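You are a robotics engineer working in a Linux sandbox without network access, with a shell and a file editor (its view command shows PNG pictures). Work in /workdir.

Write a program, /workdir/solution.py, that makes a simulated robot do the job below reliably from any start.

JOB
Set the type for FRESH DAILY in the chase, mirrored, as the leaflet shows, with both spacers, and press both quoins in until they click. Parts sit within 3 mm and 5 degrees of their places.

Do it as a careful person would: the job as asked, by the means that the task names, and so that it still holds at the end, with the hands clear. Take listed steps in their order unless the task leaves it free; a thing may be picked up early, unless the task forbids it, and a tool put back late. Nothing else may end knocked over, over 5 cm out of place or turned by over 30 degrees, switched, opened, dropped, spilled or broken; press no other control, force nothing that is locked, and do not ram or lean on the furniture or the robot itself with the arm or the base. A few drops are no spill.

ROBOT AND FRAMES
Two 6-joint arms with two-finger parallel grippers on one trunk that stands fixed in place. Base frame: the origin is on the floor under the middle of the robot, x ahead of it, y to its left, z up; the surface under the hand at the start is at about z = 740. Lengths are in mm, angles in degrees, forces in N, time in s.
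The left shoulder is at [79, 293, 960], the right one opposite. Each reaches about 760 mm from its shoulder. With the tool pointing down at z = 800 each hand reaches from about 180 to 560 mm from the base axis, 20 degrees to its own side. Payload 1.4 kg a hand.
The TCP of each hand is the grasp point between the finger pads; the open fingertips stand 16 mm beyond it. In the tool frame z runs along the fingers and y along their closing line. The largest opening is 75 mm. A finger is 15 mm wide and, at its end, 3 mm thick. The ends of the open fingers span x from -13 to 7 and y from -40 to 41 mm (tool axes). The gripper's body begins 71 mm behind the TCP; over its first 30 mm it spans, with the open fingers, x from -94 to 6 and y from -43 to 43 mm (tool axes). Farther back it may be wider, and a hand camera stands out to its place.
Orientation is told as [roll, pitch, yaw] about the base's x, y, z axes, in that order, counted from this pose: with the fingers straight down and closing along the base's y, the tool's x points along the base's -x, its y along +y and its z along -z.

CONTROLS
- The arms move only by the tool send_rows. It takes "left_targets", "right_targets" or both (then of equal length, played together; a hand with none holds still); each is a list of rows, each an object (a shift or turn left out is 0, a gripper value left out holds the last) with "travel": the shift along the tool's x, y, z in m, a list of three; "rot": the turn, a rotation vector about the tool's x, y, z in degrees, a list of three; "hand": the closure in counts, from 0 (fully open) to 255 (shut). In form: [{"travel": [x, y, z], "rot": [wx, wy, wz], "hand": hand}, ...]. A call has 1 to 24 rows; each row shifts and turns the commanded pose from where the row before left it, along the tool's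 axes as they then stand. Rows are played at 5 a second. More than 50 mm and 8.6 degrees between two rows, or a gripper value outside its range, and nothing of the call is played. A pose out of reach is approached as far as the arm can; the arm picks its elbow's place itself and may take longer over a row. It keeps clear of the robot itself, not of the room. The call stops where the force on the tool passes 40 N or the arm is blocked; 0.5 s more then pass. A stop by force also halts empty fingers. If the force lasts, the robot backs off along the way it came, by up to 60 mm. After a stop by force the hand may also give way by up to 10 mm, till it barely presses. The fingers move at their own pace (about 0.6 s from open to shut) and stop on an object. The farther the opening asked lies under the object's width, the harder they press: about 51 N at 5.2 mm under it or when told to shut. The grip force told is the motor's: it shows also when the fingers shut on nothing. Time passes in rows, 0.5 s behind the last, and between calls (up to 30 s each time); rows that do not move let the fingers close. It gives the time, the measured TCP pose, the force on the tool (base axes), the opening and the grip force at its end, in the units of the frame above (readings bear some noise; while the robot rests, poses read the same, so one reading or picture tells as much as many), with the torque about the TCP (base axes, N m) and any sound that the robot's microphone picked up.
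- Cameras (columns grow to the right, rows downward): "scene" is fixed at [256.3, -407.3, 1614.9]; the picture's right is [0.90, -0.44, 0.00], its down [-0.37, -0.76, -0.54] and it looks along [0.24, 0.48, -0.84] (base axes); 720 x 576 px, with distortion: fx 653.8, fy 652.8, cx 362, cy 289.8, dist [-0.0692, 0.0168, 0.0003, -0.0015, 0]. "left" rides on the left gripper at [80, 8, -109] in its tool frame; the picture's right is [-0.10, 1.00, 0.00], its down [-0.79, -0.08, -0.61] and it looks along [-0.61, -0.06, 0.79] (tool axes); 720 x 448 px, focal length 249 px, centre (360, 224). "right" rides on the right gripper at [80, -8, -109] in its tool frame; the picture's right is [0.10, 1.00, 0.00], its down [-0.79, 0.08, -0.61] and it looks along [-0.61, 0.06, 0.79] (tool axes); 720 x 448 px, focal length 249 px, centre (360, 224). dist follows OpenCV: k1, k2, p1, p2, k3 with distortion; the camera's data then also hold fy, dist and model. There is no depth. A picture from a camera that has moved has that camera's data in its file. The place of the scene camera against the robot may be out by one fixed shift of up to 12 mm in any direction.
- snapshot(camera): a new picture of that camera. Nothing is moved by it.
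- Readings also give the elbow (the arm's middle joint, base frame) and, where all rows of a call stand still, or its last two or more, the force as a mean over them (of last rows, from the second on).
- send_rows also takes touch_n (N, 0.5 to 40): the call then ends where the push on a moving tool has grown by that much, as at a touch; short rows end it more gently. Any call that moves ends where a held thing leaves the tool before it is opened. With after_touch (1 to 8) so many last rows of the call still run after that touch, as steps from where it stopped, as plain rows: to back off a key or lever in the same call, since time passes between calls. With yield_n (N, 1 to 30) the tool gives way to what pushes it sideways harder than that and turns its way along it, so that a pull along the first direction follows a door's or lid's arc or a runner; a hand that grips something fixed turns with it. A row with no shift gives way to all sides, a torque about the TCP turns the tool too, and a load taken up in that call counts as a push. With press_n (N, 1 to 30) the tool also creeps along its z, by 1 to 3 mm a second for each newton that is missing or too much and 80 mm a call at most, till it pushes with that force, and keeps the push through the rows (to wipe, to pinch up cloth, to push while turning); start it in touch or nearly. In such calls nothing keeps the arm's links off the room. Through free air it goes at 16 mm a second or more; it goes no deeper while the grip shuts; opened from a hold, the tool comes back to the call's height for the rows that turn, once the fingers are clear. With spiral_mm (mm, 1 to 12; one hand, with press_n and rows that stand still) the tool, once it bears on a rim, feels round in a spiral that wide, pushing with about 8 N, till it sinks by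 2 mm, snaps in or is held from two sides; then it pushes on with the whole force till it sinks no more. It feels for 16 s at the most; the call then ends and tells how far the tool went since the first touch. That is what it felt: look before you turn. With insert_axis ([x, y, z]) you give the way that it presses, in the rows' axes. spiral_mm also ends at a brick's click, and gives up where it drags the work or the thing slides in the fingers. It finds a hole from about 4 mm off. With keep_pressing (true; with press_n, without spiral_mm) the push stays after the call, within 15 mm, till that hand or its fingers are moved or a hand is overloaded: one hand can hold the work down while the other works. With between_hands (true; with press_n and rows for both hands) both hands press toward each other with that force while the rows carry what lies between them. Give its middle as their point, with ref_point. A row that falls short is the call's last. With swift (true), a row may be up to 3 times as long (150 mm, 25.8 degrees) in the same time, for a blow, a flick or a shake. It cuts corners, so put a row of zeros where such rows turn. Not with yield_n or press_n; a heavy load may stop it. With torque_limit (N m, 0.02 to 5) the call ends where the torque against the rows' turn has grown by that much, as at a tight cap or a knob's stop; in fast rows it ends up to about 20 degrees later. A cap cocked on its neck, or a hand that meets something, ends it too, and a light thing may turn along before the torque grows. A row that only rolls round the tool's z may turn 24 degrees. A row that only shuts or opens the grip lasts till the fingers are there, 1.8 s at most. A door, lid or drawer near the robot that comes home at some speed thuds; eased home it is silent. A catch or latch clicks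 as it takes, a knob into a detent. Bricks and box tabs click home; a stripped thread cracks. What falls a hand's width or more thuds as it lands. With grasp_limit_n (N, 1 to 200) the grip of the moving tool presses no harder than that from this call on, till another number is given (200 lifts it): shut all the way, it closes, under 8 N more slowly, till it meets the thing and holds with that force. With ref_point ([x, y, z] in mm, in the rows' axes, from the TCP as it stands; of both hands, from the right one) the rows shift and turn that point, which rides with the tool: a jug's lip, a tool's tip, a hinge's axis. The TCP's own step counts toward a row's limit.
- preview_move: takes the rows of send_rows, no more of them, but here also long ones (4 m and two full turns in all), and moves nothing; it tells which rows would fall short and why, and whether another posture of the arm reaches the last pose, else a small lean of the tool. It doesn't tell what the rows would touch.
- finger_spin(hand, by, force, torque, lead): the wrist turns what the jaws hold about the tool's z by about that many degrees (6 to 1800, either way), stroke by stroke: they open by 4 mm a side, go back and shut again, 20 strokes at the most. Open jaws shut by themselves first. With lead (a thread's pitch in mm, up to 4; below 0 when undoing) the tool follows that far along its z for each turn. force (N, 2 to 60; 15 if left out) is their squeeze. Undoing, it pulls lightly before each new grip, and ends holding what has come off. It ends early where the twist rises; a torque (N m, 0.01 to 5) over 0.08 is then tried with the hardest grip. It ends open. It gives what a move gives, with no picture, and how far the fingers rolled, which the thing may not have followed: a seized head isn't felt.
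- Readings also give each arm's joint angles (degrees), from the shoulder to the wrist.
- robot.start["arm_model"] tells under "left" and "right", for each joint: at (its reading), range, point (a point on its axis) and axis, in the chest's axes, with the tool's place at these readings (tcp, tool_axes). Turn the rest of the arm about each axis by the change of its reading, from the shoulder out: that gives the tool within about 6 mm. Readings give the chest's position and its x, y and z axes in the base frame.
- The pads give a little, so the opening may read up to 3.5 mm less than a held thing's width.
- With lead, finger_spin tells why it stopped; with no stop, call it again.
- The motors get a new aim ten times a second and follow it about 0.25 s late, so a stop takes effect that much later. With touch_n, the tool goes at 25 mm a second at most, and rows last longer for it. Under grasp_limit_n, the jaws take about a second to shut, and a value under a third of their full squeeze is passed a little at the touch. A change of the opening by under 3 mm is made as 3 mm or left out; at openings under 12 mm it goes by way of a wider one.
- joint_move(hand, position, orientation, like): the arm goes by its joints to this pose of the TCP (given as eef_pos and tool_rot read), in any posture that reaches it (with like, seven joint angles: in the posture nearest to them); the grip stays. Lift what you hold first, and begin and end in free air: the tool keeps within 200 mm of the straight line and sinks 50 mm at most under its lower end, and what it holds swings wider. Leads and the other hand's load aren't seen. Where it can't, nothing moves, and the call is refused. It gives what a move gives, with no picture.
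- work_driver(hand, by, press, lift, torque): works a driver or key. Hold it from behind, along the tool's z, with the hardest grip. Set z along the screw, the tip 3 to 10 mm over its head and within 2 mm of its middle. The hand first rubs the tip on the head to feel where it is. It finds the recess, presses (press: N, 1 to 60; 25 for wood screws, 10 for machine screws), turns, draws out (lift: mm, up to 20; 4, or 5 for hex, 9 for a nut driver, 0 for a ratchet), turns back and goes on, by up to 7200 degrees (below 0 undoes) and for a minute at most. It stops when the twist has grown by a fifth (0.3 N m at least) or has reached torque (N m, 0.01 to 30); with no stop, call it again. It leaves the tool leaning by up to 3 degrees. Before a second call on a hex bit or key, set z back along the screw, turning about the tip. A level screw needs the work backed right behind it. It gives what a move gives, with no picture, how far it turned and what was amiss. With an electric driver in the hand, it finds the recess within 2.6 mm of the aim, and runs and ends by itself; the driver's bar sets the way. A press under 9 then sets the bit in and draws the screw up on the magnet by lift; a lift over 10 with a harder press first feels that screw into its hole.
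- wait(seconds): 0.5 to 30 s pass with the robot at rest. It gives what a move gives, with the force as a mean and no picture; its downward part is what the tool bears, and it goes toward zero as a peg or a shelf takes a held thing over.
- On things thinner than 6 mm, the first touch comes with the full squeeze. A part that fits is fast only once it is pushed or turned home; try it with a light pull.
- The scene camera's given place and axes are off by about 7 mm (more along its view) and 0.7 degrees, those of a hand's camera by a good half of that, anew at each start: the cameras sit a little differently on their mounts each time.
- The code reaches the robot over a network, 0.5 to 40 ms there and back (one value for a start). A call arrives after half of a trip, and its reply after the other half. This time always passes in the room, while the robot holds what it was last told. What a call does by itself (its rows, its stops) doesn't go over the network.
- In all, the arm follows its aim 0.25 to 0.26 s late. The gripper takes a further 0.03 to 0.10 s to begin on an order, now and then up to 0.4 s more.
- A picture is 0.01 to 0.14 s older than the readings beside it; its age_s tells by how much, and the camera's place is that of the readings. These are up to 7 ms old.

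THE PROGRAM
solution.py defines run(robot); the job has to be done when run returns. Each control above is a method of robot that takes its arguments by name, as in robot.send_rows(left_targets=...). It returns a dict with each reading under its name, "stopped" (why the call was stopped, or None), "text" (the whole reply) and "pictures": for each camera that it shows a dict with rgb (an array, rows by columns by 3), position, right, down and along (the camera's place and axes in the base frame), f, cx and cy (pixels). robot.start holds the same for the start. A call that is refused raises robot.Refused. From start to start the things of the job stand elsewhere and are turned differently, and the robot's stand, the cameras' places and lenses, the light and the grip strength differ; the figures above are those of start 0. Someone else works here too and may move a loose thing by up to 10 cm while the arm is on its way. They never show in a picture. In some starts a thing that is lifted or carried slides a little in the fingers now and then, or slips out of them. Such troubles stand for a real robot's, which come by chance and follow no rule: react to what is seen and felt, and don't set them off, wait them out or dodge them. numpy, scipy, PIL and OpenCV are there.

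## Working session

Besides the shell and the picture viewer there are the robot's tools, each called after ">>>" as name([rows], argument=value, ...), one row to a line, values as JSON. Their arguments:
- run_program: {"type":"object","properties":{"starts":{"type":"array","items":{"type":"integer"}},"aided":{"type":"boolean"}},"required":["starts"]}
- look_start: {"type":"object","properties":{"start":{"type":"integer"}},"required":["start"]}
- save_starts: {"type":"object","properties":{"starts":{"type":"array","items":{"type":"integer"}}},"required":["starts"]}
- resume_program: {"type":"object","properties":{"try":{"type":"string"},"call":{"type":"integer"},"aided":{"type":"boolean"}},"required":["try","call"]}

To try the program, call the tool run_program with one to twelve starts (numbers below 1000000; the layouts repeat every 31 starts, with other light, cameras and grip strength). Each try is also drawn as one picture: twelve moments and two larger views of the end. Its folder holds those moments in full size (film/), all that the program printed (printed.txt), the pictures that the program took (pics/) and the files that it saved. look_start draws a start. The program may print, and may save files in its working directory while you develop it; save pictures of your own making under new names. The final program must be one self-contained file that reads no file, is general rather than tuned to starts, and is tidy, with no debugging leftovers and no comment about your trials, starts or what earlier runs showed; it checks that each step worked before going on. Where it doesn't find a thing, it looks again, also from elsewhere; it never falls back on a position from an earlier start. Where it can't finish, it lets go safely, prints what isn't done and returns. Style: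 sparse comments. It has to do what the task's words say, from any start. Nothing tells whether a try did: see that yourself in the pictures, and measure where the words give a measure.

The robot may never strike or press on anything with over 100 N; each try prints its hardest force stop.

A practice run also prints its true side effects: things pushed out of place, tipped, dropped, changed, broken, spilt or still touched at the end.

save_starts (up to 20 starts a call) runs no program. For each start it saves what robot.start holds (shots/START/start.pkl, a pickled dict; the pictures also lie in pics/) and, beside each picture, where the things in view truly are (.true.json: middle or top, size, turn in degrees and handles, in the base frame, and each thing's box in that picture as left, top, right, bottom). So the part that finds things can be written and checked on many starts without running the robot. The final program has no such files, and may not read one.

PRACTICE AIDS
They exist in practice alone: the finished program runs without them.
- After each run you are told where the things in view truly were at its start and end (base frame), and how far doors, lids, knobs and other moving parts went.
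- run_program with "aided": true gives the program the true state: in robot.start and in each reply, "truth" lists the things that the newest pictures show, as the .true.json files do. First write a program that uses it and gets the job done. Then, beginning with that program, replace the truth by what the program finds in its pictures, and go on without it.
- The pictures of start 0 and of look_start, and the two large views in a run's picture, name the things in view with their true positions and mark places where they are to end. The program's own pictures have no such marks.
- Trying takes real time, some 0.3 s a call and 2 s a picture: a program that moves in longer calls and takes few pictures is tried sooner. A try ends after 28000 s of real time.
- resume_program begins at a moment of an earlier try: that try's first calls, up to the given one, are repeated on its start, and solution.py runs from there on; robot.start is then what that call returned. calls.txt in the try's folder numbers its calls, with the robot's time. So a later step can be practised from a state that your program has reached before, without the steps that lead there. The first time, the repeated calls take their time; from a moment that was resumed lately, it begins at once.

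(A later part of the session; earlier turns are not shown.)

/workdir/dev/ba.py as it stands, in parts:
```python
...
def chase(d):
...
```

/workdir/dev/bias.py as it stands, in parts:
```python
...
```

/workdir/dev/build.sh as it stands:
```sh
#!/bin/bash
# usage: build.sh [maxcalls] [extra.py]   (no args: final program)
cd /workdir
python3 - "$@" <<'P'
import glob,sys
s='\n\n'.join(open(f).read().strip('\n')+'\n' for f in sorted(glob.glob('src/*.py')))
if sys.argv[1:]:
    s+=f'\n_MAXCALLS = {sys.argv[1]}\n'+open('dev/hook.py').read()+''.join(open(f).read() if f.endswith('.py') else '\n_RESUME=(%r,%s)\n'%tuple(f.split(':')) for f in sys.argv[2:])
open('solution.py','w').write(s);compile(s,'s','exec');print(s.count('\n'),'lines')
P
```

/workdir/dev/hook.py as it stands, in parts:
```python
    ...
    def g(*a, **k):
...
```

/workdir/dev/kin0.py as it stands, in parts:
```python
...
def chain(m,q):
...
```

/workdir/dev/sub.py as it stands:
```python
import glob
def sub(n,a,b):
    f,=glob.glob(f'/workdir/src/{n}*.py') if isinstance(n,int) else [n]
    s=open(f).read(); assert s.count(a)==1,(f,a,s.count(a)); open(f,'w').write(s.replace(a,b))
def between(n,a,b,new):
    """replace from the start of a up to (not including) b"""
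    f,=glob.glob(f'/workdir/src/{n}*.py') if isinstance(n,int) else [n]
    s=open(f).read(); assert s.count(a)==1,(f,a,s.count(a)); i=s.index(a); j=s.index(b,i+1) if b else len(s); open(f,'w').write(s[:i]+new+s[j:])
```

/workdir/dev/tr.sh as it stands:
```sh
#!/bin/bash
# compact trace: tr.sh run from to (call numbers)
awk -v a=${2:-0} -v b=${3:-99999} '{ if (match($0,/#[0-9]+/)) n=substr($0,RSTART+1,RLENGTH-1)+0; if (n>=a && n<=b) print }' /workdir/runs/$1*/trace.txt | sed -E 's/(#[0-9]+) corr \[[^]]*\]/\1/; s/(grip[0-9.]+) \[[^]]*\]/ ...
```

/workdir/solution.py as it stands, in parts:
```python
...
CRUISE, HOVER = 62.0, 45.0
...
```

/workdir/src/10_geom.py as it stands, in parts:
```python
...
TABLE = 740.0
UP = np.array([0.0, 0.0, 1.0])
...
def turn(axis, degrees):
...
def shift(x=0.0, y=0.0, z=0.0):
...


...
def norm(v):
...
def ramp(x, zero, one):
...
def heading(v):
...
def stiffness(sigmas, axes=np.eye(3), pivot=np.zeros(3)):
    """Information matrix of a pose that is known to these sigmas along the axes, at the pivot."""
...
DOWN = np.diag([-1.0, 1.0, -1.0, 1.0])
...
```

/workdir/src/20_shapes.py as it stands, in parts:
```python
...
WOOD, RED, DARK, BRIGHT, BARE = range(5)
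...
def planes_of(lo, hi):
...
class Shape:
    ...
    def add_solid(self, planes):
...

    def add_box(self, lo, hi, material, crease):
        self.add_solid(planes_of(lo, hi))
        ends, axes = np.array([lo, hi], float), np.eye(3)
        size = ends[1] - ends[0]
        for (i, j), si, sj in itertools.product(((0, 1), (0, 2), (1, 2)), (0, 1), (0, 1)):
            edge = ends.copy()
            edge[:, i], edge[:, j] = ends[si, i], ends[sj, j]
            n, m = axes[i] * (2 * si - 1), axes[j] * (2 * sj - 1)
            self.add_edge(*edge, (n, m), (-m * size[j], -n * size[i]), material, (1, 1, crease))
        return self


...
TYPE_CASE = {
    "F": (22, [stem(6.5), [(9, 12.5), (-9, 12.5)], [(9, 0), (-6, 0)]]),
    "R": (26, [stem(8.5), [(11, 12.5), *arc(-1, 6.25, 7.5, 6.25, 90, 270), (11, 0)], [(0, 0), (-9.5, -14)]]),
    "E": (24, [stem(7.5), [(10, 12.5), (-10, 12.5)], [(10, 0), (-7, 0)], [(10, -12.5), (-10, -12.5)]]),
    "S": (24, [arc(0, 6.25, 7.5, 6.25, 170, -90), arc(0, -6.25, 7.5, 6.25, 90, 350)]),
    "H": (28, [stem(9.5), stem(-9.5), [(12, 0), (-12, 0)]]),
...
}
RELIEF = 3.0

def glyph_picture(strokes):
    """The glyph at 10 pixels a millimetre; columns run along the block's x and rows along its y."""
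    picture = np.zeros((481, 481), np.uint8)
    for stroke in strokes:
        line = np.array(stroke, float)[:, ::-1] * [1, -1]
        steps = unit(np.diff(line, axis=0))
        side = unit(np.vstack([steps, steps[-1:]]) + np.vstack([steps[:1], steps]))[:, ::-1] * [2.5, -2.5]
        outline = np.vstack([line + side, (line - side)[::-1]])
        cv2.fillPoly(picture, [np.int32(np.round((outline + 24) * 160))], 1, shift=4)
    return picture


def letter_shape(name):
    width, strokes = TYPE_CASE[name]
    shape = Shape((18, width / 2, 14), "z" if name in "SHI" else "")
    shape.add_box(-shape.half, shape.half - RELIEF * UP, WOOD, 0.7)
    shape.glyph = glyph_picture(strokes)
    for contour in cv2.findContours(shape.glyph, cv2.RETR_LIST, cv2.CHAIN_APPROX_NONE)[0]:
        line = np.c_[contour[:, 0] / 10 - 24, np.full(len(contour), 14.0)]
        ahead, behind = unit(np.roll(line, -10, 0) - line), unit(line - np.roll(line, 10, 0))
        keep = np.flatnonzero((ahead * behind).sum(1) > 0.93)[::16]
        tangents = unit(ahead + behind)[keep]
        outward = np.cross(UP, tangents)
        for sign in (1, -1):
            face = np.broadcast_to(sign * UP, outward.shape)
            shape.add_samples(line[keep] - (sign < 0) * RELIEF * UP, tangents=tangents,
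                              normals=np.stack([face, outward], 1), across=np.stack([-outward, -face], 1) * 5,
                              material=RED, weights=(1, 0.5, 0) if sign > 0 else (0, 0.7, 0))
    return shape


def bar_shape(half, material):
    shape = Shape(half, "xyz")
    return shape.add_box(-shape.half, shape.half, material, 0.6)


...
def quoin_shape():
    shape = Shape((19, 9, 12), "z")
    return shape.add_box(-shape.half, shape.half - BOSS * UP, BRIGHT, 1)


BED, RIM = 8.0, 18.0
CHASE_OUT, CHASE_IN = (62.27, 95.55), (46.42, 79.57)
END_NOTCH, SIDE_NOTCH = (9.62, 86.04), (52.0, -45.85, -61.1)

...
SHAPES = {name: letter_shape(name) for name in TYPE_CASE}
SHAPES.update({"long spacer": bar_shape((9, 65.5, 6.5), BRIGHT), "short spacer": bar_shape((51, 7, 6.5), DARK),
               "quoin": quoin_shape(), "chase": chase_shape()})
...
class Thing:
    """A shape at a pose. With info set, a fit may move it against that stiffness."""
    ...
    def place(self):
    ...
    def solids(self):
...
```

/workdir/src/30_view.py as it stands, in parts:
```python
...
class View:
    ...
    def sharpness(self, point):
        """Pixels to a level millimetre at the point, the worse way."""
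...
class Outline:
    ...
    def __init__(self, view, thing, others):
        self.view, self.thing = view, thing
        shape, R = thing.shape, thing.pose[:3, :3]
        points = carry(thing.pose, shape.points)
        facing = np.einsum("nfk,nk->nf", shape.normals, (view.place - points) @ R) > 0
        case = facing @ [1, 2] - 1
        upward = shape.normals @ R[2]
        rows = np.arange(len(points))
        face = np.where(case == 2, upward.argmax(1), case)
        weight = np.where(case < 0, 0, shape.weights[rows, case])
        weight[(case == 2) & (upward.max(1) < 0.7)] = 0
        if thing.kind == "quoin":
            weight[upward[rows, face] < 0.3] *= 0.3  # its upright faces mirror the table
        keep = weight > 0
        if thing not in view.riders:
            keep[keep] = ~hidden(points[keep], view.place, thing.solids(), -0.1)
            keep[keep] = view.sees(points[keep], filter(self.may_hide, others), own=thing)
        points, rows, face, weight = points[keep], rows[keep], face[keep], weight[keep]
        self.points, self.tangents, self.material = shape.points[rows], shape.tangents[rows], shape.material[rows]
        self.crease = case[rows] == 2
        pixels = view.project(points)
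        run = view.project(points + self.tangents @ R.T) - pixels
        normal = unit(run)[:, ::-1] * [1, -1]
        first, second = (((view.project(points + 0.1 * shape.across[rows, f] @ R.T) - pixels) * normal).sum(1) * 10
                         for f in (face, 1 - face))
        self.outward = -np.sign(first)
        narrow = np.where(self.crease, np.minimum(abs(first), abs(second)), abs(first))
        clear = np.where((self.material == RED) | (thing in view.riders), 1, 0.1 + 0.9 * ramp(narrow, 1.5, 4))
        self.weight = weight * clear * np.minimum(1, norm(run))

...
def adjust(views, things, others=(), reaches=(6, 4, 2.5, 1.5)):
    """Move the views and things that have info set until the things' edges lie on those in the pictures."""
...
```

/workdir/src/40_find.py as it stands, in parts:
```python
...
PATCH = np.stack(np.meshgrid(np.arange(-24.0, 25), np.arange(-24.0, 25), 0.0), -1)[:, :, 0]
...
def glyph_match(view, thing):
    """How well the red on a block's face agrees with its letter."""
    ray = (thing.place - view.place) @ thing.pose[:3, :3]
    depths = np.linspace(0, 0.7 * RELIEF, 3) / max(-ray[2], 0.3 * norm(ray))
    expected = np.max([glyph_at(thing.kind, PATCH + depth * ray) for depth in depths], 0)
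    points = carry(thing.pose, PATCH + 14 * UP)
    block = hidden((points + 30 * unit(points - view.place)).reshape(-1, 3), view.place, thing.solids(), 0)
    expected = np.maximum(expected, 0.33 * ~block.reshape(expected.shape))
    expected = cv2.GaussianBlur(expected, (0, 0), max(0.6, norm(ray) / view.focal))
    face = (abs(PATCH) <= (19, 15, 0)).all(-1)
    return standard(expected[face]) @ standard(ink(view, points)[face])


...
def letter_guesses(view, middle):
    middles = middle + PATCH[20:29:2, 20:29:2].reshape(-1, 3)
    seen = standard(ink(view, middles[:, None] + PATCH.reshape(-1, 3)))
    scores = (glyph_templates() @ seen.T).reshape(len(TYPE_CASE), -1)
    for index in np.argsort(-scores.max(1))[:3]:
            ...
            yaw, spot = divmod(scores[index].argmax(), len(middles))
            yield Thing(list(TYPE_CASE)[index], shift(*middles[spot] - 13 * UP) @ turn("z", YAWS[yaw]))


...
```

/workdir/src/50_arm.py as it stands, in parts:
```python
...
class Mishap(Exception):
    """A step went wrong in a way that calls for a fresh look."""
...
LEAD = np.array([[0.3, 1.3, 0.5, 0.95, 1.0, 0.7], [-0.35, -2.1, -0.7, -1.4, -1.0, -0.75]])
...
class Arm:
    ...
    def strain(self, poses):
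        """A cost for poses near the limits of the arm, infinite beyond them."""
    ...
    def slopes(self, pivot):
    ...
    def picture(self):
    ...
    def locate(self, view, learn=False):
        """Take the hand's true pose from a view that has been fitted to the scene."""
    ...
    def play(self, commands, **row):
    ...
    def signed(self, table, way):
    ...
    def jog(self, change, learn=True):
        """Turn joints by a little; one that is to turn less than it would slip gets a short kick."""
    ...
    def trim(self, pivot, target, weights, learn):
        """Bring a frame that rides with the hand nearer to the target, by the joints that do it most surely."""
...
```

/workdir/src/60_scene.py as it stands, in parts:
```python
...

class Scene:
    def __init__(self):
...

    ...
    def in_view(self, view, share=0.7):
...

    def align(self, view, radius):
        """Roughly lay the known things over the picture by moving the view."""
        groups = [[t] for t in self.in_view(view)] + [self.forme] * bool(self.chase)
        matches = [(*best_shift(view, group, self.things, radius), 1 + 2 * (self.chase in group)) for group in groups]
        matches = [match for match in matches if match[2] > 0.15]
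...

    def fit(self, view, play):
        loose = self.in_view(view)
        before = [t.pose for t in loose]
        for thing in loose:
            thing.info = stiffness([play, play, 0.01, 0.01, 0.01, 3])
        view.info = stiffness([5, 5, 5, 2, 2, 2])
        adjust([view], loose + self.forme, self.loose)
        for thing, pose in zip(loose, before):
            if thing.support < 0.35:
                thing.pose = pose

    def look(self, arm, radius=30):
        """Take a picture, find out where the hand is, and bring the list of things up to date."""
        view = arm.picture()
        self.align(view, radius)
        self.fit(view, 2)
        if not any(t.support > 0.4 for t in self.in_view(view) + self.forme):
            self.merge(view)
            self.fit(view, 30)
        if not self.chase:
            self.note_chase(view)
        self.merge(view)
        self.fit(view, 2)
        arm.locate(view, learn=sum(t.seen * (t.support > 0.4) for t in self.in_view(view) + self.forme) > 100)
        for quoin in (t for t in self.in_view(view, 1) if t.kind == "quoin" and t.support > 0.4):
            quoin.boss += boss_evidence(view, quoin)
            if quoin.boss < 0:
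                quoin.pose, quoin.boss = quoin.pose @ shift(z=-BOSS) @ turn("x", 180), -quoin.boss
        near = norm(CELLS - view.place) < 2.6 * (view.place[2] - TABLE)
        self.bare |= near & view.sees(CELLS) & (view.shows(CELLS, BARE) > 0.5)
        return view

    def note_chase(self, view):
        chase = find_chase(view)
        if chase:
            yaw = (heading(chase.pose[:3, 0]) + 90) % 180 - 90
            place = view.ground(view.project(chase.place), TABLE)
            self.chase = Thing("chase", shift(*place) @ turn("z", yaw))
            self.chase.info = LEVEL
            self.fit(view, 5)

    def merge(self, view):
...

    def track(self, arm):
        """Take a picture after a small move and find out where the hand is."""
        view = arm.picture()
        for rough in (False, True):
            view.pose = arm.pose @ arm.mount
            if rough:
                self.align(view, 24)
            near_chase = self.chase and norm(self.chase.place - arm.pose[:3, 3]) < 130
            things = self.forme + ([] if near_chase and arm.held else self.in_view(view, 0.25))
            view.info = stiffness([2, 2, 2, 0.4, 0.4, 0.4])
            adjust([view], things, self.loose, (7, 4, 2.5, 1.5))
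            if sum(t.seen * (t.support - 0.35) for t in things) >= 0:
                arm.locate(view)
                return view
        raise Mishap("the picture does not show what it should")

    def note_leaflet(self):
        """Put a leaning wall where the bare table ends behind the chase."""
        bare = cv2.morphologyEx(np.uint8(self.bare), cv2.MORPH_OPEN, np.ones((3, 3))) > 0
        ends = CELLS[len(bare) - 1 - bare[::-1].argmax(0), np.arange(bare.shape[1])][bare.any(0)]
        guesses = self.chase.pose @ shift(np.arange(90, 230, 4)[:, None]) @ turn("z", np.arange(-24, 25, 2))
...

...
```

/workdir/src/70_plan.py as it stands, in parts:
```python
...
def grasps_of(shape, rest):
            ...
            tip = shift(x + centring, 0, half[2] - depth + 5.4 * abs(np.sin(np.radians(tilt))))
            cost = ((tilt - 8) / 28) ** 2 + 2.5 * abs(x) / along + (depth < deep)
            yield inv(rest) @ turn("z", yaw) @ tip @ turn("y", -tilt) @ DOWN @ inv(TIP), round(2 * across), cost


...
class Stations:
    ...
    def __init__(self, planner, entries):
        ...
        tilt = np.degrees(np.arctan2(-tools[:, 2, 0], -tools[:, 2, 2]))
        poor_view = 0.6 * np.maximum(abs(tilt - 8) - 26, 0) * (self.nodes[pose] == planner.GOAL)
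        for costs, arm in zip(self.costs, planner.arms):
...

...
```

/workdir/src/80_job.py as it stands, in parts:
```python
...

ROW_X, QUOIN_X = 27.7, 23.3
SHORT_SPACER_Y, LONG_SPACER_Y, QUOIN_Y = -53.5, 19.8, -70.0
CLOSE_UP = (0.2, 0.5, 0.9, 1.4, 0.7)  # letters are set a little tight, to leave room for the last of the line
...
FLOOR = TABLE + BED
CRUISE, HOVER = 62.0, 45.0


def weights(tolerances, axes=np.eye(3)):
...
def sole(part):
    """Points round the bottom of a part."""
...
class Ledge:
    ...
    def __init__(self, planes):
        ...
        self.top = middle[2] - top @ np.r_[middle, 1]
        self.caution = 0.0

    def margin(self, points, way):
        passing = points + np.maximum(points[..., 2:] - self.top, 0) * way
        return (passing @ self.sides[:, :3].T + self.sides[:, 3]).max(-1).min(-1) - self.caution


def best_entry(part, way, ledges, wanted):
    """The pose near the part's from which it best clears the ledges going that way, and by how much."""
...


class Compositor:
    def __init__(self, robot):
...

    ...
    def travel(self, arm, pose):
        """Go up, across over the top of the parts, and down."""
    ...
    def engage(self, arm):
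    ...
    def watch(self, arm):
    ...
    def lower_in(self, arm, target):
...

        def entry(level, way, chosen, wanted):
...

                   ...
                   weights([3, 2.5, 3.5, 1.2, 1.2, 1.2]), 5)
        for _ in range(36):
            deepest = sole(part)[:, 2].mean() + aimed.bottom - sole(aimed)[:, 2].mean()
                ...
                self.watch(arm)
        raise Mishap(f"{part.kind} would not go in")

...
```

```bash
cd /workdir; python3 - <<'E'
import sys;sys.path.insert(0,'dev')
from sub import *
sub(20,'(62.27, 95.55), (46.42, 79.57)','(62.2, 95.4), (46.33, 79.45)')
sub(20,'(9.62, 86.04), (52.0, -45.85, -61.1)','(9.6, 85.9), (51.9, -45.8, -61.0)')
sub(80,'27.7, 23.3','27.65, 23.2')
sub(80,'-53.5, 19.8, -70.0','-53.4, 19.75, -69.9')
sub(20,'''    def add_box(self, lo, hi, material, crease):
        self.add_solid(planes_of(lo, hi))
        ends, axes = np.array([lo, hi], float), np.eye(3)''','''    def add_box(self, lo, hi, material, crease, bevel):
        self.add_solid(planes_of(lo, hi))
        ends, axes = np.array([lo + bevel, hi - bevel]), np.eye(3)''')
sub(20,'RELIEF = 3.0','FACE, RELIEF = 13.8, 3.25')
sub(20,'[:, ::-1] * [1, -1]\n        steps','[:, ::-1] * [0.983, -0.983]\n        steps')
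sub(20,'* [2.5, -2.5]','* [2.33, -2.33]')
sub(20,'(18, width / 2, 14)','(18, width / 2, FACE)')
sub(20,'WOOD, 0.7)','WOOD, 0.7, 0.13)')
sub(20,'len(contour), 14.0)','len(contour), FACE)')
sub(20,'def bar_shape(half, material):','def bar_shape(half, material, bevel=0.08):')
sub(20,'material, 0.6)','material, 0.6, bevel)')
sub(20,'BRIGHT, 1)','BRIGHT, 1, 0.08)')
sub(20,'(9, 65.5, 6.5)','(9, 65.5, 6.45)')
sub(20,'(51, 7, 6.5), DARK)','(51, 7, 6.45), DARK, 0.25)')
sub(30,'thing.solids(), -0.1)','thing.solids(), -0.3)')
sub(40,'PATCH + 14 * UP','PATCH + FACE * UP')
sub(40,'shift(*middles[spot] - 13 * UP)','shift(*middles[spot, :2], TABLE + FACE)')
sub(70,'cost = ((tilt - 8) / 28) ** 2','cost = ((tilt - 3) / 28) ** 2')
sub(70,'poor_view = 0.6 * np.maximum(abs(tilt - 8) - 26, 0) * (self.nodes[pose] == planner.GOAL)','''fussy = (self.nodes[pose] == planner.GOAL) * (0.45 if planner.part.kind in TYPE_CASE else 0.9)
        poor_view = fussy * np.maximum(abs(tilt + 5) - 17, 0)''')
between(60,'    def align(self','        matches = [(*best','''    def align(self, view, groups, radius):
        """Roughly lay the groups of things over the picture by moving the view."""
''')
between(60,'    def fit(self','        if not self.chase:\n            self.note_chase','''    def fit(self, view, play):
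        """Fit the view, and the loose things within their play; tells how well the picture bears that out."""
        loose = self.in_view(view)
        before = [t.pose for t in loose]
        for thing in loose:
            thing.info = stiffness([play, play, 0.01, 0.01, 0.01, 3])
        view.info = stiffness([5, 5, 5, 2, 2, 2])
        adjust([view], loose + self.forme, self.loose)
        for thing, pose in zip(loose, before):
            if thing.support < 0.35:
                thing.pose = pose
        return agreement(loose + self.forme)

    def guesses(self, view, radius):
        """Sets the view to one likely pose after another."""
        prior, forme = view.pose, [self.forme] * bool(self.chase)
        loose = [[t] for t in sorted(self.in_view(view), key=lambda t: -view.sharpness(t.place))]
        for groups, rise in ((loose + forme, 0), (forme, 0), (loose[:3], 0), ([], 0), (forme or loose, 7), (forme or loose, -7)):
            view.pose = shift(z=rise) @ prior
            self.align(view, groups, radius)
            yield view.pose

    def register(self, view, radius):
        before, trials = [t.pose for t in self.loose], []
        for _ in self.guesses(view, radius):
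            trials.append((self.fit(view, 2), view.pose))
            for thing, pose in zip(self.loose, before):
                thing.pose = pose
            if trials[-1][0] > 0.68:
                break
        view.pose = max(trials, key=lambda trial: trial[0])[1]
        self.fit(view, 2)

    def look(self, arm, radius=30):
        """Take a picture, find out where the hand is, and bring the list of things up to date."""
        view = arm.picture()
        self.register(view, radius)
        if not any(t.support > 0.4 for t in self.in_view(view) + self.forme):
            view.pose = arm.pose @ arm.mount
            self.merge(view)
            self.fit(view, 30)
''')
between(60,'    def track(self','    def note_leaflet','''    def track(self, arm):
        """Take a picture after a small move and find out where the hand is."""
        view, trials = arm.picture(), []
        setting = arm.held and norm(self.chase.place - arm.held.place) < 130
        things = self.forme + ([] if setting else self.in_view(view, 0.25))
        for _ in itertools.chain([view.pose], self.guesses(view, 24)):
            view.info = stiffness([2.5, 2.5, 2.5, 0.6, 0.6, 0.6])
            adjust([view], things, self.loose, (7, 4, 2.5, 1.5))
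            trials.append((agreement(things), view.pose))
            if trials[-1][0] > 0.6:
                break
        else:
            view.pose = max(trials, key=lambda trial: trial[0])[1]
            adjust([view], things, self.loose, (2.5, 1.5))
        if agreement(things) < 0.35:
            raise Mishap("the picture does not show what it should")
        arm.locate(view)
        return view

''')
sub(60,'class Scene:','''def agreement(things):
    return (sum(t.seen * t.support for t in things) + 2) / (sum(t.seen for t in things) + 4)


class Scene:''')
between(80,'def best_entry','class Compositor','''def margins_at(part, way, ledges, offsets):
    return np.array([ledge.margin(sole(part) + offsets[..., None, :], way) for ledge in ledges])


def best_entry(part, way, ledges, wanted):
    """The pose near the part's from which it best clears the ledges going that way, and by how much."""
    offsets = 2 * OFFSETS.reshape(-1, 3)
    margins = margins_at(part, way, ledges, offsets)
    best = np.argmin((np.maximum(np.reshape(wanted, (-1, 1)) - margins, 0) ** 2).sum(0) + 0.01 * norm(offsets) ** 2)
    return shift(*offsets[best]) @ part.pose, margins[:, best]


def passes(part, way, ledges):
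    """For each offset, how surely the part clears the ledges from there."""
    return ramp(margins_at(part, way, ledges, OFFSETS).min(0), -0.35, 0.35)


''')
sub(80,'        self.caution = 0.0\n','')
sub(80,' - self.caution','')
sub(80,'CRUISE, HOVER = 62.0, 45.0','CRUISE, HOVER = 62.0, 45.0\nOFFSETS = PATCH[4:-4, 4:-4] * 0.15')
between(80,'        for _ in range(36):','        raise Mishap(f"{part.kind} would not go in")','''        gaze = OFFSETS @ turn("z", heading(arm.pose[:3, 0]))[:3, :3]
        belief = (1 + norm(gaze / (1.3, 0.8, 1)) ** 2) ** -3  # where the part is, against where it seems to be
        content = 0.75
        for _ in range(40):
            deepest = sole(part)[:, 2].mean() + aimed.bottom - sole(aimed)[:, 2].mean()
            if deepest < TABLE + RIM - 2 and sole(part)[:, 2].max() < TABLE + RIM - 1:
                return
            slope = arm.slopes(part.pose)[:3, 1]
            way = slope / -slope[2]
            ahead = [ledge for ledge in low if ledge.top < max(deepest + 0.9, TABLE + RIM + 0.5)]
            level, stop = max(ledge.top for ledge in ahead), min(TABLE + RIM - 4, deepest - 5)
            aim, margins = entry(level + 1.6, way, ahead + tall, [1.6] * len(ahead) + [0.6] * len(tall))
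            if margins[:len(ahead)].min() < 0.4 and level > TABLE + RIM + 1.5:
                ahead, stop = [ledge for ledge in ahead if ledge.top > TABLE + RIM + 1.5], TABLE + RIM + 0.5
                aim, margins = entry(level + 1.6, way, ahead + tall, [1.6] * len(ahead) + [0.6] * len(tall))
            chances = cv2.filter2D(passes(Thing(part.kind, aim), way, ahead), -1, belief, borderType=cv2.BORDER_REPLICATE)
            best = np.argmax((chances + 1e-6) * (1 - 0.1 * norm(OFFSETS)))
            aim = shift(*OFFSETS.reshape(-1, 3)[best]) @ aim
            error = between(part.pose, aim)
            if (belief * passes(part, way, ahead)).sum() > content * chances.flat[best] and norm(error[:2]) < 3 and norm(error[3:]) < 3.5:
                height, content = part.place[2], 0.75
                arm.jog(np.eye(6)[1] * (stop - deepest) / slope[2], learn=False)
                self.watch(arm)
                if height - part.place[2] < deepest - stop - 2 and any(abs(ledge.top - part.bottom) < 2 for ledge in ahead):
                    belief *= 1 - 0.85 * passes(part, way, ahead)
            else:
                content -= 0.08
                angle = np.degrees(0.5 / part.shape.half.max())
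                arm.trim(part.pose, aim, weights([0.5, 0.5, 1.0, 1.8 * angle, 1.8 * angle, angle]), part.bottom > level + 1.5)
                self.watch(arm)
''')
E
python3 dev/tfind.py 2>&1 | tail -4 | cut -c1-300; bash dev/build.sh 1100
```

```text
[ 1.73  0.48 -0.01  0.09  0.02 -0.54  1.48  0.12] [7.33 7.24 4.42 1.38 1.29 2.25 0.94 0.04]
[0.   0.   0.   0.   0.   0.   0.   0.   0.   0.   0.   0.   0.   0.   0.   0.   0.   0.   0.02 0.02 0.02 0.02 0.08 0.09 0.15 0.15 0.16 0.17 0.19 0.21 0.22 0.24 0.24 0.24 0.25 0.27 0.27 0.28 0.29
 0.3  0.31 0.33 0.35 0.36 0.38 0.58 0.67 0.76 0.76 0.91 0.99 1.03 1.06 1.13]
{'A': (np.float64(0.82), np.float64(0.91)), 'T': (np.float64(0.84), np.float64(0.9)), 'P': (np.float64(0.85), np.float64(0.91)), 'I': (np.float64(0.79), np.float64(0.93)), 'D': (np.float64(0.71), np.float64(0.89)), 'R': (np.float64(0.78), np.float64(0.88)), 'Y': (np.float64(0.84), np.float64(0.92)),
1661 lines
```

>>> run_program(starts=[21,0], aided=true)

```text
start 21: the program ran to its end; ended at 622 s after 894 calls; force stops 0; side effects: type stick is still touched; picture: runs/017_start21/film.png
truly, at the start (base frame, mm): letter f block middle [380.0, 95.0, 754.0], turned -93.0 degrees; letter r block middle [497.0, 185.0, 754.0], turned -70.0 degrees; letter e block middle [388.0, -160.0, 754.0], turned 106.0 degrees; letter s block middle [277.0, 77.0, 754.0], turned 82.0 degrees; letter h block middle [545.0, -3.0, 754.0], turned -1.0 degrees; letter d block middle [246.0, -3.0, 754.0], turned 124.0 degrees; letter a block middle [522.0, 101.0, 754.0], turned -80.0 degrees; letter i block middle [465.0, -288.0, 754.0], turned -100.0 degrees; letter l block middle [233.0, 139.0, 754.0], turned 162.0 degrees; letter y block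 middle [359.0, 318.0, 754.0], turned 44.0 degrees; long spacer middle [306.0, -103.0, 746.0], turned -86.0 degrees; short spacer middle [546.0, -216.0, 746.0], turned -5.0 degrees; spring quoin middle [539.0, -108.0, 749.0], turned 47.0 degrees; spring quoin middle [342.0, 149.0, 749.0], turned 172.0 degrees; letter t block middle [320.0, 207.0, 754.0], turned -96.0 degrees; letter p block middle [245.0, -198.0, 754.0], turned -90.0 degrees
truly, at the end (base frame, mm): letter f block middle [380.0, 95.0, 754.0], turned -93.0 degrees; letter r block middle [497.0, 185.0, 754.0], turned -70.0 degrees; letter e block middle [388.0, -160.0, 754.0], turned 106.0 degrees; letter s block middle [277.0, 77.0, 754.0], turned 82.0 degrees; letter h block middle [545.0, -3.0, 754.0], turned -1.0 degrees; letter d block middle [246.0, -3.0, 754.0], turned 124.0 degrees; letter a block middle [522.0, 101.0, 754.0], turned -80.0 degrees; letter i block middle [465.0, -288.0, 754.0], turned -100.0 degrees; letter l block middle [233.0, 139.0, 754.0], turned 162.0 degrees; letter y block middle [359.0, 318.0, 754.0], turned 44.0 degrees; long spacer middle [306.0, -103.0, 746.0], turned -86.0 degrees; short spacer middle [314.0, -430.0, 961.0], turned -114.0 degrees; spring quoin middle [539.0, -108.0, 749.0], turned 47.0 degrees; spring quoin middle [342.0, 149.0, 749.0], turned 172.0 degrees; letter t block middle [320.0, 207.0, 754.0], turned -96.0 degrees; letter p block middle [245.0, -198.0, 754.0], turned -90.0 degrees
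Trying again: short spacer would not go in
Trying again: short spacer would not go in
Trying again: short spacer would not go in
Trying again: short spacer would not go in
Trying again: short spacer would not go in
Trying again: short spacer would not go in
Trying again: short spacer would not go in
Trying again: short spacer would not go in
Trying again: short spacer would not go in
Trying again: short spacer would not go in
Not done: short spacer
cpu 72

start 0: the program ran to its end; ended at 942 s after 1100 calls; force stops 0; side effects: type d is still touched; picture: runs/017_start0/film.png
truly, at the start (base frame, mm): letter f block middle [613.0, -208.0, 754.0], turned 80.0 degrees; letter r block middle [339.0, 213.0, 754.0], turned -100.0 degrees; letter e block middle [622.0, -49.0, 754.0], turned 31.0 degrees; letter s block middle [632.0, 64.0, 754.0], turned 12.0 degrees; letter h block middle [553.0, 279.0, 754.0], turned 42.0 degrees; letter d block middle [382.0, 155.0, 754.0], turned -64.0 degrees; letter a block middle [453.0, 155.0, 754.0], turned 8.0 degrees; letter i block middle [350.0, -134.0, 754.0], turned 93.0 degrees; letter l block middle [606.0, 129.0, 754.0], turned -124.0 degrees; letter y block middle [341.0, 334.0, 754.0], turned 171.0 degrees; long spacer middle [450.0, -179.0, 746.0], turned -41.0 degrees; short spacer middle [497.0, 215.0, 746.0], turned -176.0 degrees; spring quoin middle [478.0, 86.0, 749.0], turned -72.0 degrees; spring quoin middle [367.0, -82.0, 749.0], turned 69.0 degrees; letter t block middle [420.0, 207.0, 754.0], turned -96.0 degrees; letter p block middle [345.0, -198.0, 754.0], turned -90.0 degrees
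truly, at the end (base frame, mm): letter f block middle [568.0, -64.0, 762.0], turned -90.0 degrees; letter r block middle [568.0, -40.0, 762.0], turned -90.0 degrees; letter e block middle [568.0, -15.0, 762.0], turned -90.0 degrees; letter s block middle [568.0, 9.0, 762.0], turned -90.0 degrees; letter h block middle [568.0, 37.0, 762.0], turned 90.0 degrees; letter d block middle [504.0, -59.0, 777.0], turned -92.0 degrees; letter a block middle [453.0, 155.0, 754.0], turned 8.0 degrees; letter i block middle [350.0, -134.0, 754.0], turned 93.0 degrees; letter l block middle [606.0, 129.0, 754.0], turned -124.0 degrees; letter y block middle [341.0, 334.0, 754.0], turned 171.0 degrees; long spacer middle [541.0, -9.0, 754.0], turned -90.0 degrees; short spacer middle [540.0, -82.0, 754.0], turned 90.0 degrees; spring quoin middle [478.0, 86.0, 749.0], turned -72.0 degrees; spring quoin middle [367.0, -82.0, 749.0], turned 69.0 degrees; letter p block middle [345.0, -198.0, 754.0], turned -90.0 degrees; leaflet middle [774.0, -67.0, 873.0], turned -93.0 degrees
Trying again: D would not go in
Trying again: D would not go in
Trying again: D would not go in
Trying again: D would not go in
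Trying again: D would not go in
Trying again: D would not go in
stopped by limit
cpu 92
```

```bash
cd /workdir; dev/tr.sh 017_start21 18 90 | paste -sd' ' | sed 's/ #/\n#/g' | cut -c1-150; dev/tr.sh 017_start0 | grep "STATE\|PLAN\|SET" | cut -c1-200; python3 dev/bias.py 017_start21 017_start0
```

```text
#18 look left t=31 corr [2 2.5 -1.4 .1 -.3 -.3] A9 F8 E8 S8 D9 P8 q8 l8 H8 I8 Y9 T8 L8 c9 n 16 STATE 18 short spacer PLAN short spacer right w14 tilt 
#23 look right t=40 corr [-3.9 -3.9 0 -.4 -1.2 -.3] E7 l7 s9 I8 q6 c8 n 16 
#27 ch.82/84  steer miss .5 [-1.1 .1 -2.1 0 .3 0] 
#29 ch.84/76  jog [0 .3 0 .2 0 .2] [0 -.1 .5 -.1 .1 .2] 
#31 ch.84/65  steer miss .2 [.3 .2 -.2 .1 0 .2] 
#35 look right t=54 corr [-1.6 -.4 .1 -.2 -.1 -.1] A7 F8 E7 R6 I7 c9 n 15  grip.84 at [-5.2 -54.4 43.5 -.5 .7 -.3] 
#37 ch.91/350 grip.70 at [-.7 -51.8 18.7 -.3 -.1 -.2]  steer miss .7 [.6 -1.6 .3 .3 .1 .2]  jog [0 1 0 -.8 .5 -.3] [0 1 0 -.8 .7 -.2] 
#39 ch.90/347 grip.70 at [0 -54.2 11.1 -1.3 0 -.2]  jog [0 0 0 -.2 -.2 0] [.1 0 0 -.1 -.3 0] 
#41 ch.90/348 grip.75 at [0 -53.1 11.3 -1.1 -.1 -.2]  jog [0 .7 0 0 0 0] [0 .1 0 .1 0 0] 
#43 ch.90/346 grip.70 at [0 -53.1 11.3 -1.1 -.1 -.2]  jog [0 0 0 -.2 0 0] [-.1 -.1 0 0 0 0] 
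#45 ch.90/345 grip.73 at [-.1 -53.1 11.3 -1.1 0 -.2]  jog [0 0 0 -.2 0 0] [0 0 0 0 0 .] 
#47 ch.90/345 grip.71 at [-.2 -53.1 11.4 -1.1 .1 -.2]  jog [0 0 0 -.2 0 -.3] [0 0 0 0 0 -.3] 
#49 ch.89/345 grip.72 at [-.1 -53.4 11.5 -1.2 .1 .1]  jog [0 0 0 -.2 0 .1] [0 0 -.1 0 0 0] 
#51 ch.89/348 grip.71 at [-.1 -53.4 11.6 -1.1 0 .1]  jog [0 0 0 -.2 0 0] [0 0 .1 0 0 0] 
#53 ch.89/349 grip.74 at [-.1 -53.3 11.7 -1.2 .1 .1]  jog [0 0 0 -.2 0 0] [.1 0 -.1 0 0 0] 
#55 ch.89/349 grip.73 at [-.1 -53.3 11.7 -1.2 .1 .1]  jog [0 .8 0 0 0 0] [0 .1 0 0 .1 0] 
#57 ch.89/345 grip.70 at [-.2 -53.3 11.6 -1.1 .1 .1]  jog [0 0 0 -.3 0 0] [0 -.1 0 0 0 0] 
#59 ch.90/344 grip.71 at [-.2 -53.3 11.7 -1.1 .1 .1]  jog [0 0 0 -.3 0 0] [0 0 .1 0 0 0] 
#61 ch.89/346 grip.68 at [-.3 -53.3 11.7 -1.1 .2 .1]  jog [0 0 0 -.3 0 0] [0 0 0 0 0 .] 
#63 ch.89/345 grip.72 at [-.2 -53.3 11.7 -1.1 .2 .1]  jog [0 0 0 -.3 0 0] [.1 0 0 0 0 0] 
#65 ch.89/347 grip.70 at [-.2 -53.3 11.8 -1.1 .1 .1]  jog [0 0 0 -.3 0 0] [0 0 0 0 0 .] 
#67 ch.89/349 grip.72 at [-.2 -53.3 11.9 -1.1 .2 .1]  jog [0 0 0 -.3 .1 0] [0 0 0 -.1 0 0] 
#69 ch.89/349 grip.73 at [-.2 -53.2 11.9 -1.1 .2 .1]  jog [0 0 0 -.3 .1 .1] [0 -.1 0 0 0 .1] 
#71 ch.89/349 grip.72 at [-.2 -53.1 11.9 -1.1 .2 0]  jog [0 0 0 -.2 .1 0] [0 0 0 0 0 .] 
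#73 ch.89/349 grip.72 at [-.3 -53.1 11.9 -1.1 .2 0]  jog [0 .8 0 0 0 0] [0 .2 0 .1 0 0] 
#75 ch.90/344 grip.72 at [-.3 -53.1 11.9 -1.1 .2 0]  jog [0 0 0 -.3 .1 0] [0 -.1 0 -.1 0 0] 
#77 ch.90/344 grip.72 at [-.4 -53.1 11.8 -1.1 .2 0]  jog [0 0 0 -.3 .1 0] [0 0 0 0 0 .] 
#79 ch.90/344 grip.72 at [-.3 -53.1 11.8 -1.1 .2 0]  jog [0 0 0 -.3 .1 0] [-.1 0 0 0 0 0] 
#81 ch.90/344 grip.74 at [-.3 -53.1 11.8 -1.1 .2 0]  jog [0 0 0 -.3 .1 0] [0 0 0 0 0 .] 
#83 ch.90/344 grip.72 at [-.4 -53.1 11.9 -1.1 .1 0]  jog [0 0 0 -.3 .1 0] [0 0 0 0 0 .] 
#85 ch.90/344 grip.72 at [-.4 -53.1 11.9 -1.1 .1 0]  jog [0 0 0 -.3 .1 0] [0 0 0 0 0 .] 
#87 ch.89/345 grip.70 at [-.3 -53.1 11.9 -1.1 .2 0]  jog [0 0 0 -.3 .1 0] [0 0 -.1 0 0 0] 
#89 ch.89/346 grip.72 at [-.3 -53.1 11.9 -1.1 .1 0]  jog [0 0 0 -.3 .1 0] [.1 -.1 .1 0 0 0]
STATE 18 short spacer
PLAN short spacer left w14 tilt 0/0>0/0 from [485.1 218.9 746.4] to [370 40 746.5] ; right w14 tilt 10/0>10/0 from [370 40 746.5] to [538.9 -76.1 754.5]
PLAN short spacer right w14 tilt 10/0>10/0 from [368.3 40.4 746.4] to [538.9 -76.1 754.5]
SET s[-1 -53.9 -.1].9
STATE 140 long spacer
PLAN long spacer right w18 tilt -20/0>-20/0 from [451.5 -174 746.4] to [536.4 -2.9 754.4]
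SET s[-1.5 -53.4 -.2].8 l[-.8 19.3 0].8
STATE 182 F
PLAN F right w22 tilt 27/0>27/0 from [616.2 -200.6 753.8] to [400 -260 753.8] ; right w36 tilt -20/0>-20/0 from [400 -260 753.8] to [565.9 -57 761.8]
PLAN F right w36 tilt -20/0>-20/0 from [400 -261.2 753.8] to [565.9 -57 761.8]
SET s[-1.1 -53.9 .2].9 l[-2 19.1 -1.7].8 F[26.9 -35.4 -.9].8
STATE 254 R
PLAN R left w36 tilt 0/0>0/0 from [327.9 211.8 753.8] to [330 0 753.8] ; right w36 tilt -20/0>-20/0 from [330 0 753.8] to [565.1 -33 761.8]
PLAN R right w36 tilt -20/0>-20/0 from [334.1 -1.7 753.8] to [565.1 -33 761.8]
SET s[-.8 -53.7 .2].9 l[-3.7 19.3 -3.2].9 F[26.1 -35.5 -.4].7 R[28.3 -11.4 .4].9
STATE 321 E
PLAN E right w36 tilt 41/0>41/0 from [620.1 -41 753.8] to [400 -260 753.8] ; right w36 tilt -20/0>-20/0 from [400 -260 753.8] to [564.3 -8.1 763.8]
PLAN E right w24 tilt 27/0>27/0 from [401 -259.8 753.8] to [564.3 -8.1 767.8]
SET s[-.8 -53.8 .3].8 l[-4.2 18.7 -3.2].6 F[25.9 -35.7 .5].7 R[28 -11.8 .4].8 E[26.1 13.5 .7].7
STATE 390 S
PLAN S left w36 tilt 48/0>48/0 from [625.2 72.3 753.8] to [563.5 15.6 761.8]
SET s[-.8 -53.1 -.5].6 l[-3.8 20.6 -3.2].5 F[25.7 -35.8 .5].4 R[28.1 -11.9 .4].7 E[28 13.5 .5].8 S[27.1 39.2 .7].7
STATE 447 H
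PLAN H left w28 tilt 27/0>27/0 from [540.4 284.5 753.8] to [562.6 42.6 767.8]
SET s[-1.1 -53.5 -.1].6 l[-4.7 19.1 -3.6].6 F[25.7 -35.9 .7].7 R[27.8 -11.7 .6].8 E[28.4 12.9 .2].7 S[27.4 37.1 1.1].8 H[26.5 65 -.9].8
STATE 507 D
PLAN D right w27 tilt 20/0>20/0 from [372.9 155.4 753.8] to [510.5 -56.4 761.8]
PLAN D right w28 tilt 22/3>22/0 from [511.4 -56.9 811.5] to [510.5 -56.4 761.8]
PLAN D right w27 tilt 21/3>24/0 from [498.2 -55.3 812.7] to [510.5 -56.4 761.8]
PLAN D right w28 tilt 22/3>25/0 from [500.3 -54.8 813.2] to [510.5 -56.4 761.8]
PLAN D right w28 tilt 24/4>28/0 from [500.8 -54.4 815.6] to [510.5 -56.4 761.8]
PLAN D right w28 tilt 26/3>29/0 from [500.3 -55.9 814.6] to [510.5 -56.4 761.8]
PLAN D right w28 tilt 28/4>32/0 from [499.5 -55.2 815] to [510.5 -56.4 761.8]
017_start21 ('short spacer', 'right') 410 true-meas [441.56 -28.14  -1.63] sd [0.34 0.3  0.38] dist [144.01 142.84] view [47.  3.]
/017_start0 ('short spacer', 'right') 38 true-meas [541.21 -28.03  -0.39] sd [0.25 0.14 0.38] dist [170.11 169.2 ] view [48.  5.]
/017_start0 ('long spacer', 'right') 7 true-meas [540.45 -28.87   0.41] sd [0.22 0.28 0.21] dist [148.77 149.13] view [ 18. -79.]
/017_start0 ('F', 'right') 10 true-meas [540.03 -28.84  -0.88] sd [0.24 0.16 0.52] dist [151.37 151.99] view [ 19. -78.]
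/017_start0 ('R', 'right') 7 true-meas [539.85 -28.21   0.59] sd [0.35 0.28 0.31] dist [156.64 156.89] view [ 20. -79.]
/017_start0 ('E', 'right') 6 true-meas [538.76 -28.39   0.88] sd [0.23 0.18 0.15] dist [152.61 153.04] view [64.  5.]
/017_start0 ('H', 'left') 13 true-meas [539.94 -28.37   0.08] sd [0.4  0.22 0.29] dist [147.46 148.25] view [66. -3.]
/017_start0 ('D', 'right') 276 true-meas [540.61 -28.47  -0.05] sd [0.37 0.29 0.32] dist [153.14 150.02] view [68.  4.]
```

```bash
cd /workdir; cat > dev/t2.sh <<'E'
#!/bin/bash
/workdir/dev/tr.sh "$@" | paste -sd' ' | sed -E 's/ (#|PLAN|SET|MISHAP|TEXT)/\n\1/g; s/ch(\.[0-9]+)\/[0-9]+/c\1/g; s/grip\./g./g' | tr -s ' ' | cut -c1-${W:-140}
E
chmod +x dev/t2.sh; dev/t2.sh 017_start0 232 254; dev/t2.sh 017_start0 302 321; dev/t2.sh 017_start0 520 570
```

```text
#232 c.80 g.73 at [26.6 -34.2 15.7 -.7 -.2 -.3] steer miss .9 [1.1 -1.1 3.3 .7 .2 .3] jog [0 0 0 0 -.1 2.1] [0 0 .1 -.1 0 2.2] 
#234 c.85 g.74 at [28.2 -34.2 15.7 -.6 .5 -2.3] jog [0 0 0 0 -.1 -.1] [.1 0 -.1 .1 -.1 0] 
#236 c.84 g.73 at [27.8 -34.2 15.5 -.5 .5 -2.3] jog [0 0 0 0 -.1 .3] [0 0 0 -.1 -.1 .5] 
#238 c.82 g.76 at [28.7 -33.9 16.2 -.3 .6 -2.7] jog [0 1.1 0 0 0 0] [0 .6 0 0 0 0] 
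#240 c.83 g.76 at [27.4 -34.2 11.7 -.4 1.1 -2.7] jog [0 .6 0 0 0 0] [0 0 .1 -.1 0 0] 
#242 c.82 g.75 at [27.1 -34.2 11.3 -.4 1.1 -2.7] jog [0 .6 0 0 0 0] [0 0 .3 -.1 0 0] 
#244 c.83 g.74 at [26.2 -34.3 9.3 -.5 1.4 -2.7] jog [0 .5 0 0 0 0] [0 0 .7 -.3 -.2 0] 
#246 c.84 g.76 at [23.8 -34.4 6.2 -.4 1.8 -2.6] jog [0 .4 0 -1.5 .9 -2.3] [0 0 .7 -2 .8 -2] 
#248 c.83 g.75 at [27.1 -34.9 2.3 -.7 -.3 -.9] steer miss .7 [.6 -.4 -.3 .7 .3 .9] 
#254 look right t=253 corr [1.1 0 -1 -.5 .9 .1] I9 P8 q6 E7 c8 n 13
SET s[-1.1 -53.9 .2].9 l[-2 19.1 -1.7].8 F[26.9 -35.4 -.9].8 STATE 254 R
PLAN R left w36 tilt 0/0>0/0 from [327.9 211.8 753.8] to [330 0 753.8] ; right w36 tilt -20/0>-20/0 from [330 0 753.8] to [565.1 -33 761.8]

#303 c.80 g.75 at [25.7 -9.2 16.2 0 .8 -.3] steer miss .8 [2 1.3 2.8 0 -.8 .3] jog [0 0 0 0 .5 1.7] [0 0 .2 -.1 .7 1.9] 
#305 c.83 g.76 at [28.1 -10.9 15.4 -.6 1.1 -2] jog [0 1 0 0 0 .] [0 .2 0 0 -.1 0] 
#307 c.82 g.76 at [27.7 -10.8 14.5 -.7 1.3 -1.9] jog [0 .9 0 0 0 0] [0 .3 0 0 -.1 0] 
#309 c.81 g.74 at [26.7 -10.8 11.6 -.7 1.7 -1.8] jog [0 .6 0 0 0 0] [.1 0 1.5 -.8 -.2 0] 
#311 c.83 g.74 at [22.4 -10.8 3.9 -.9 2.6 -1.7] jog [0 0 0 -1.3 .9 -1.6] [0 0 .8 -2.4 .9 -1.2] 
#313 c.84 g.74 at [28.2 -11 -.5 -1.2 .8 -.7] jog [0 -.2 0 0 .2 -1.4] [0 0 0 0 0 -1.2] 
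#315 c.83 g.75 at [28.4 -11.1 .2 -1.3 .5 .4] steer miss 1.0 [-.7 -.2 1.8 1.3 -.5 -.4] 
#321 look right t=331 corr [-1.8 -.4 -.5 .3 -.5 0] I8 P8 q7 S9 E8 c8 n 12
SET s[-.8 -53.7 .2].9 l[-3.7 19.3 -3.2].9 F[26.1 -35.5 -.4].7 R[28.3 -11.4 .4].9 STATE 321 E
PLAN E right w36 tilt 41/0>41/0 from [620.1 -41 753.8] to [400 -260 753.8] ; right w36 tilt -20/0>-20/0 from [400 -260 753.8] to [564.3 -8.1

#520 c.78 steer miss 1.1 [-.7 -1.7 .6 .2 .4 -.2] 
#524 look right t=547 corr [1 -.8 2.2 .3 -.7 0] q6 L8 c9 n 8 g.75 at [-29.5 -38.1 36.7 -.2 1.2 -.3] 
#526 c.91 g.74 at [-29.3 -31.7 22 .1 -.2 -.2] steer miss .9 [-2.5 -.2 -3 -.1 .2 .2] jog [0 .8 0 .7 -1.4 0] [0 .4 .1 .7 -1.4 -.1] 
#528 c.93 g.71 at [-35.5 -31.5 16.8 .3 1.5 .2] jog [0 .7 0 0 0 0] [0 .4 0 0 -.1 0] 
#530 c.93 g.72 at [-37.1 -31.1 14 .3 1.9 .3] jog [0 .4 0 0 0 0] [0 .3 0 .1 0 0] 
#532 c.91 g.72 at [-38.3 -31.8 10.4 0 2.2 .4] jog [0 0 0 -2.2 2.1 0] [0 0 -.1 -2.1 1.9 0] 
#534 c.91 g.74 at [-27.3 -32 12.3 -.5 -.3 -.2] jog [0 -.5 0 1.9 -1.8 0] [0 -.1 .1 2.2 -1.9 0] 
#536 c.93 g.73 at [-38.4 -32.3 11.1 -.3 2.4 .4] jog [0 0 0 -2.2 2 0] [0 .1 -.1 -2.3 1.7 0] 
#538 c.90 g.73 at [-27 -30.7 13.3 -.5 -.3 -.1] jog [0 -.4 0 2 -1.5 0] [0 -.1 .1 1.6 -1.5 0] 
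#540 c.94 g.74 at [-35.4 -31.1 11.8 -.4 1.6 .3] jog [0 0 0 -1.6 1.8 0] [0 .1 -.1 -1.7 1.6 0] 
#542 c.90 g.76 at [-26.5 -30.5 13.5 -.6 -.5 -.1] jog [0 -.4 0 2.1 -1.5 0] [-.1 -.1 0 2.3 -1.7 0] 
#544 c.92 g.72 at [-38 -32 11.5 -.5 2.3 .4] jog [0 0 0 -2.1 2 0] [.1 0 0 -2.4 1.8 0] 
#546 c.89 g.75 at [-26.3 -30.5 13.7 -.7 -.6 -.1] jog [0 -.3 0 2.1 -1.6 0] [0 0 0 1.9 -1.5 0] 
#548 c.92 g.74 at [-35.7 -31.7 12 -.6 1.7 .4] jog [0 .2 0 0 0 0] [0 .1 0 0 .1 0] 
#550 c.90 g.74 at [-35.9 -31.4 11.8 -.6 1.6 .4] jog [0 0 0 -1.7 1.8 0] [0 0 0 -1.6 1.6 0] 
#552 c.90 g.76 at [-27.2 -31.9 13.4 -1.1 -.5 -.1] jog [0 -.4 0 1.8 -1.8 0] [0 -.1 .1 1.7 -1.8 0] 
#554 c.92 g.73 at [-36.3 -31.7 11.9 -.7 1.8 .4] jog [0 .2 0 -2 1.8 0] [0 .3 -.1 -2.1 1.6 0] 
#556 c.90 g.73 at [-26.5 -30.6 12 -.8 -.2 -.1] jog [0 .7 0 0 0 0] [0 .1 .1 -.1 0 0] 
#558 c.90 g.73 at [-26.2 -30.7 12 -.9 -.1 -.1] jog [0 .7 0 0 0 0] [.1 0 0 0 0 0] 
#560 c.89 g.74 at [-26.4 -30.7 11.8 -.8 0 -.1] jog [0 0 0 0 .8 0] [0 -.1 -.1 0 .2 0] 
#562 c.90 g.75 at [-26.4 -30.7 11.7 -.9 .1 -.2] jog [0 0 0 0 .8 .2] [0 0 0 .1 .5 .3] 
#564 c.92 g.74 at [-25.7 -32 11.9 -1.3 -.1 -.6] jog [0 .7 0 0 0 0] [0 .1 0 -.1 -.1 0] 
#566 c.92 g.72 at [-25.7 -31.9 11.7 -1.2 -.2 -.5] jog [0 0 0 0 .5 .5] [0 -.1 0 .1 .1 .3] 
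#568 c.91 g.73 at [-25.8 -31.7 11.8 -1.2 -.1 -.9] jog [0 0 0 0 .5 .3] [.1 0 0 0 .4 .2] 
#570 c.90 g.73 at [-25.9 -31.6 11.9 -1.5 -.3 -1.2] jog [0 0 0 0 .5 .2] [0 0 0 0 0 .1]
```

```bash
cd /workdir; cat > dev/ex5.py <<'E'

def run(robot):
    c=Compositor(robot);rng=np.random.default_rng(int(robot.start['left_eef_pos'][0]*10));L=[]
    for arm in c.arms:
        c.engage(arm);n=0
        while n<7:
            r,az=rng.uniform(230,620),np.radians(rng.uniform(0,45))
            T=shift(60+r*np.cos(az),arm.side*(300-r*np.sin(az)),880)@turn('z',rng.uniform(-120,120))@turn('y',-rng.uniform(-25,25))@DOWN
            if T[0,3]>620 or arm.strain(T[None])[0]>3: continue
            n+=1
            def do(tag,cmds):
                q=arm.q;arm.play(cmds);L.append((arm.name,n,tag,q,np.array(cmds),arm.q))
            try:
                c.travel(arm,T);off={}
                for s in (1,-1,1,-1):
                    w=s*np.array([1,1,-1,1,1,1]);do('step',[arm.q+arm.signed(LEAD,w)+2*w]*2);off.setdefault(s,[]).append(arm.command-arm.q)
                off={s:np.mean(o,0) for s,o in off.items()};mid=(off[1]+off[-1])/2
                for s in (1,-1):
                    w=s*np.array([1,1,-1,1,1,1]);base=arm.q+off[s]
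                    for k in range(-1,8): do('ramp%d'%s,[base+w*.2*k])
                for k in range(16):
                    s=rng.choice([-1,0,1],6);w=s*np.array([1,1,-1,1,1,1]);a=rng.uniform(.2,2,6)
                    do('kick',[arm.q+mid,arm.q+np.select([s>0,s<0],[off[1],off[-1]],mid)+w*a,arm.q+mid])
            except Mishap as e: print(e)
    pickle.dump(L,open('fr.pkl','wb'))
E
bash dev/build.sh 1100 dev/ex5.py
```

```text
1686 lines
```

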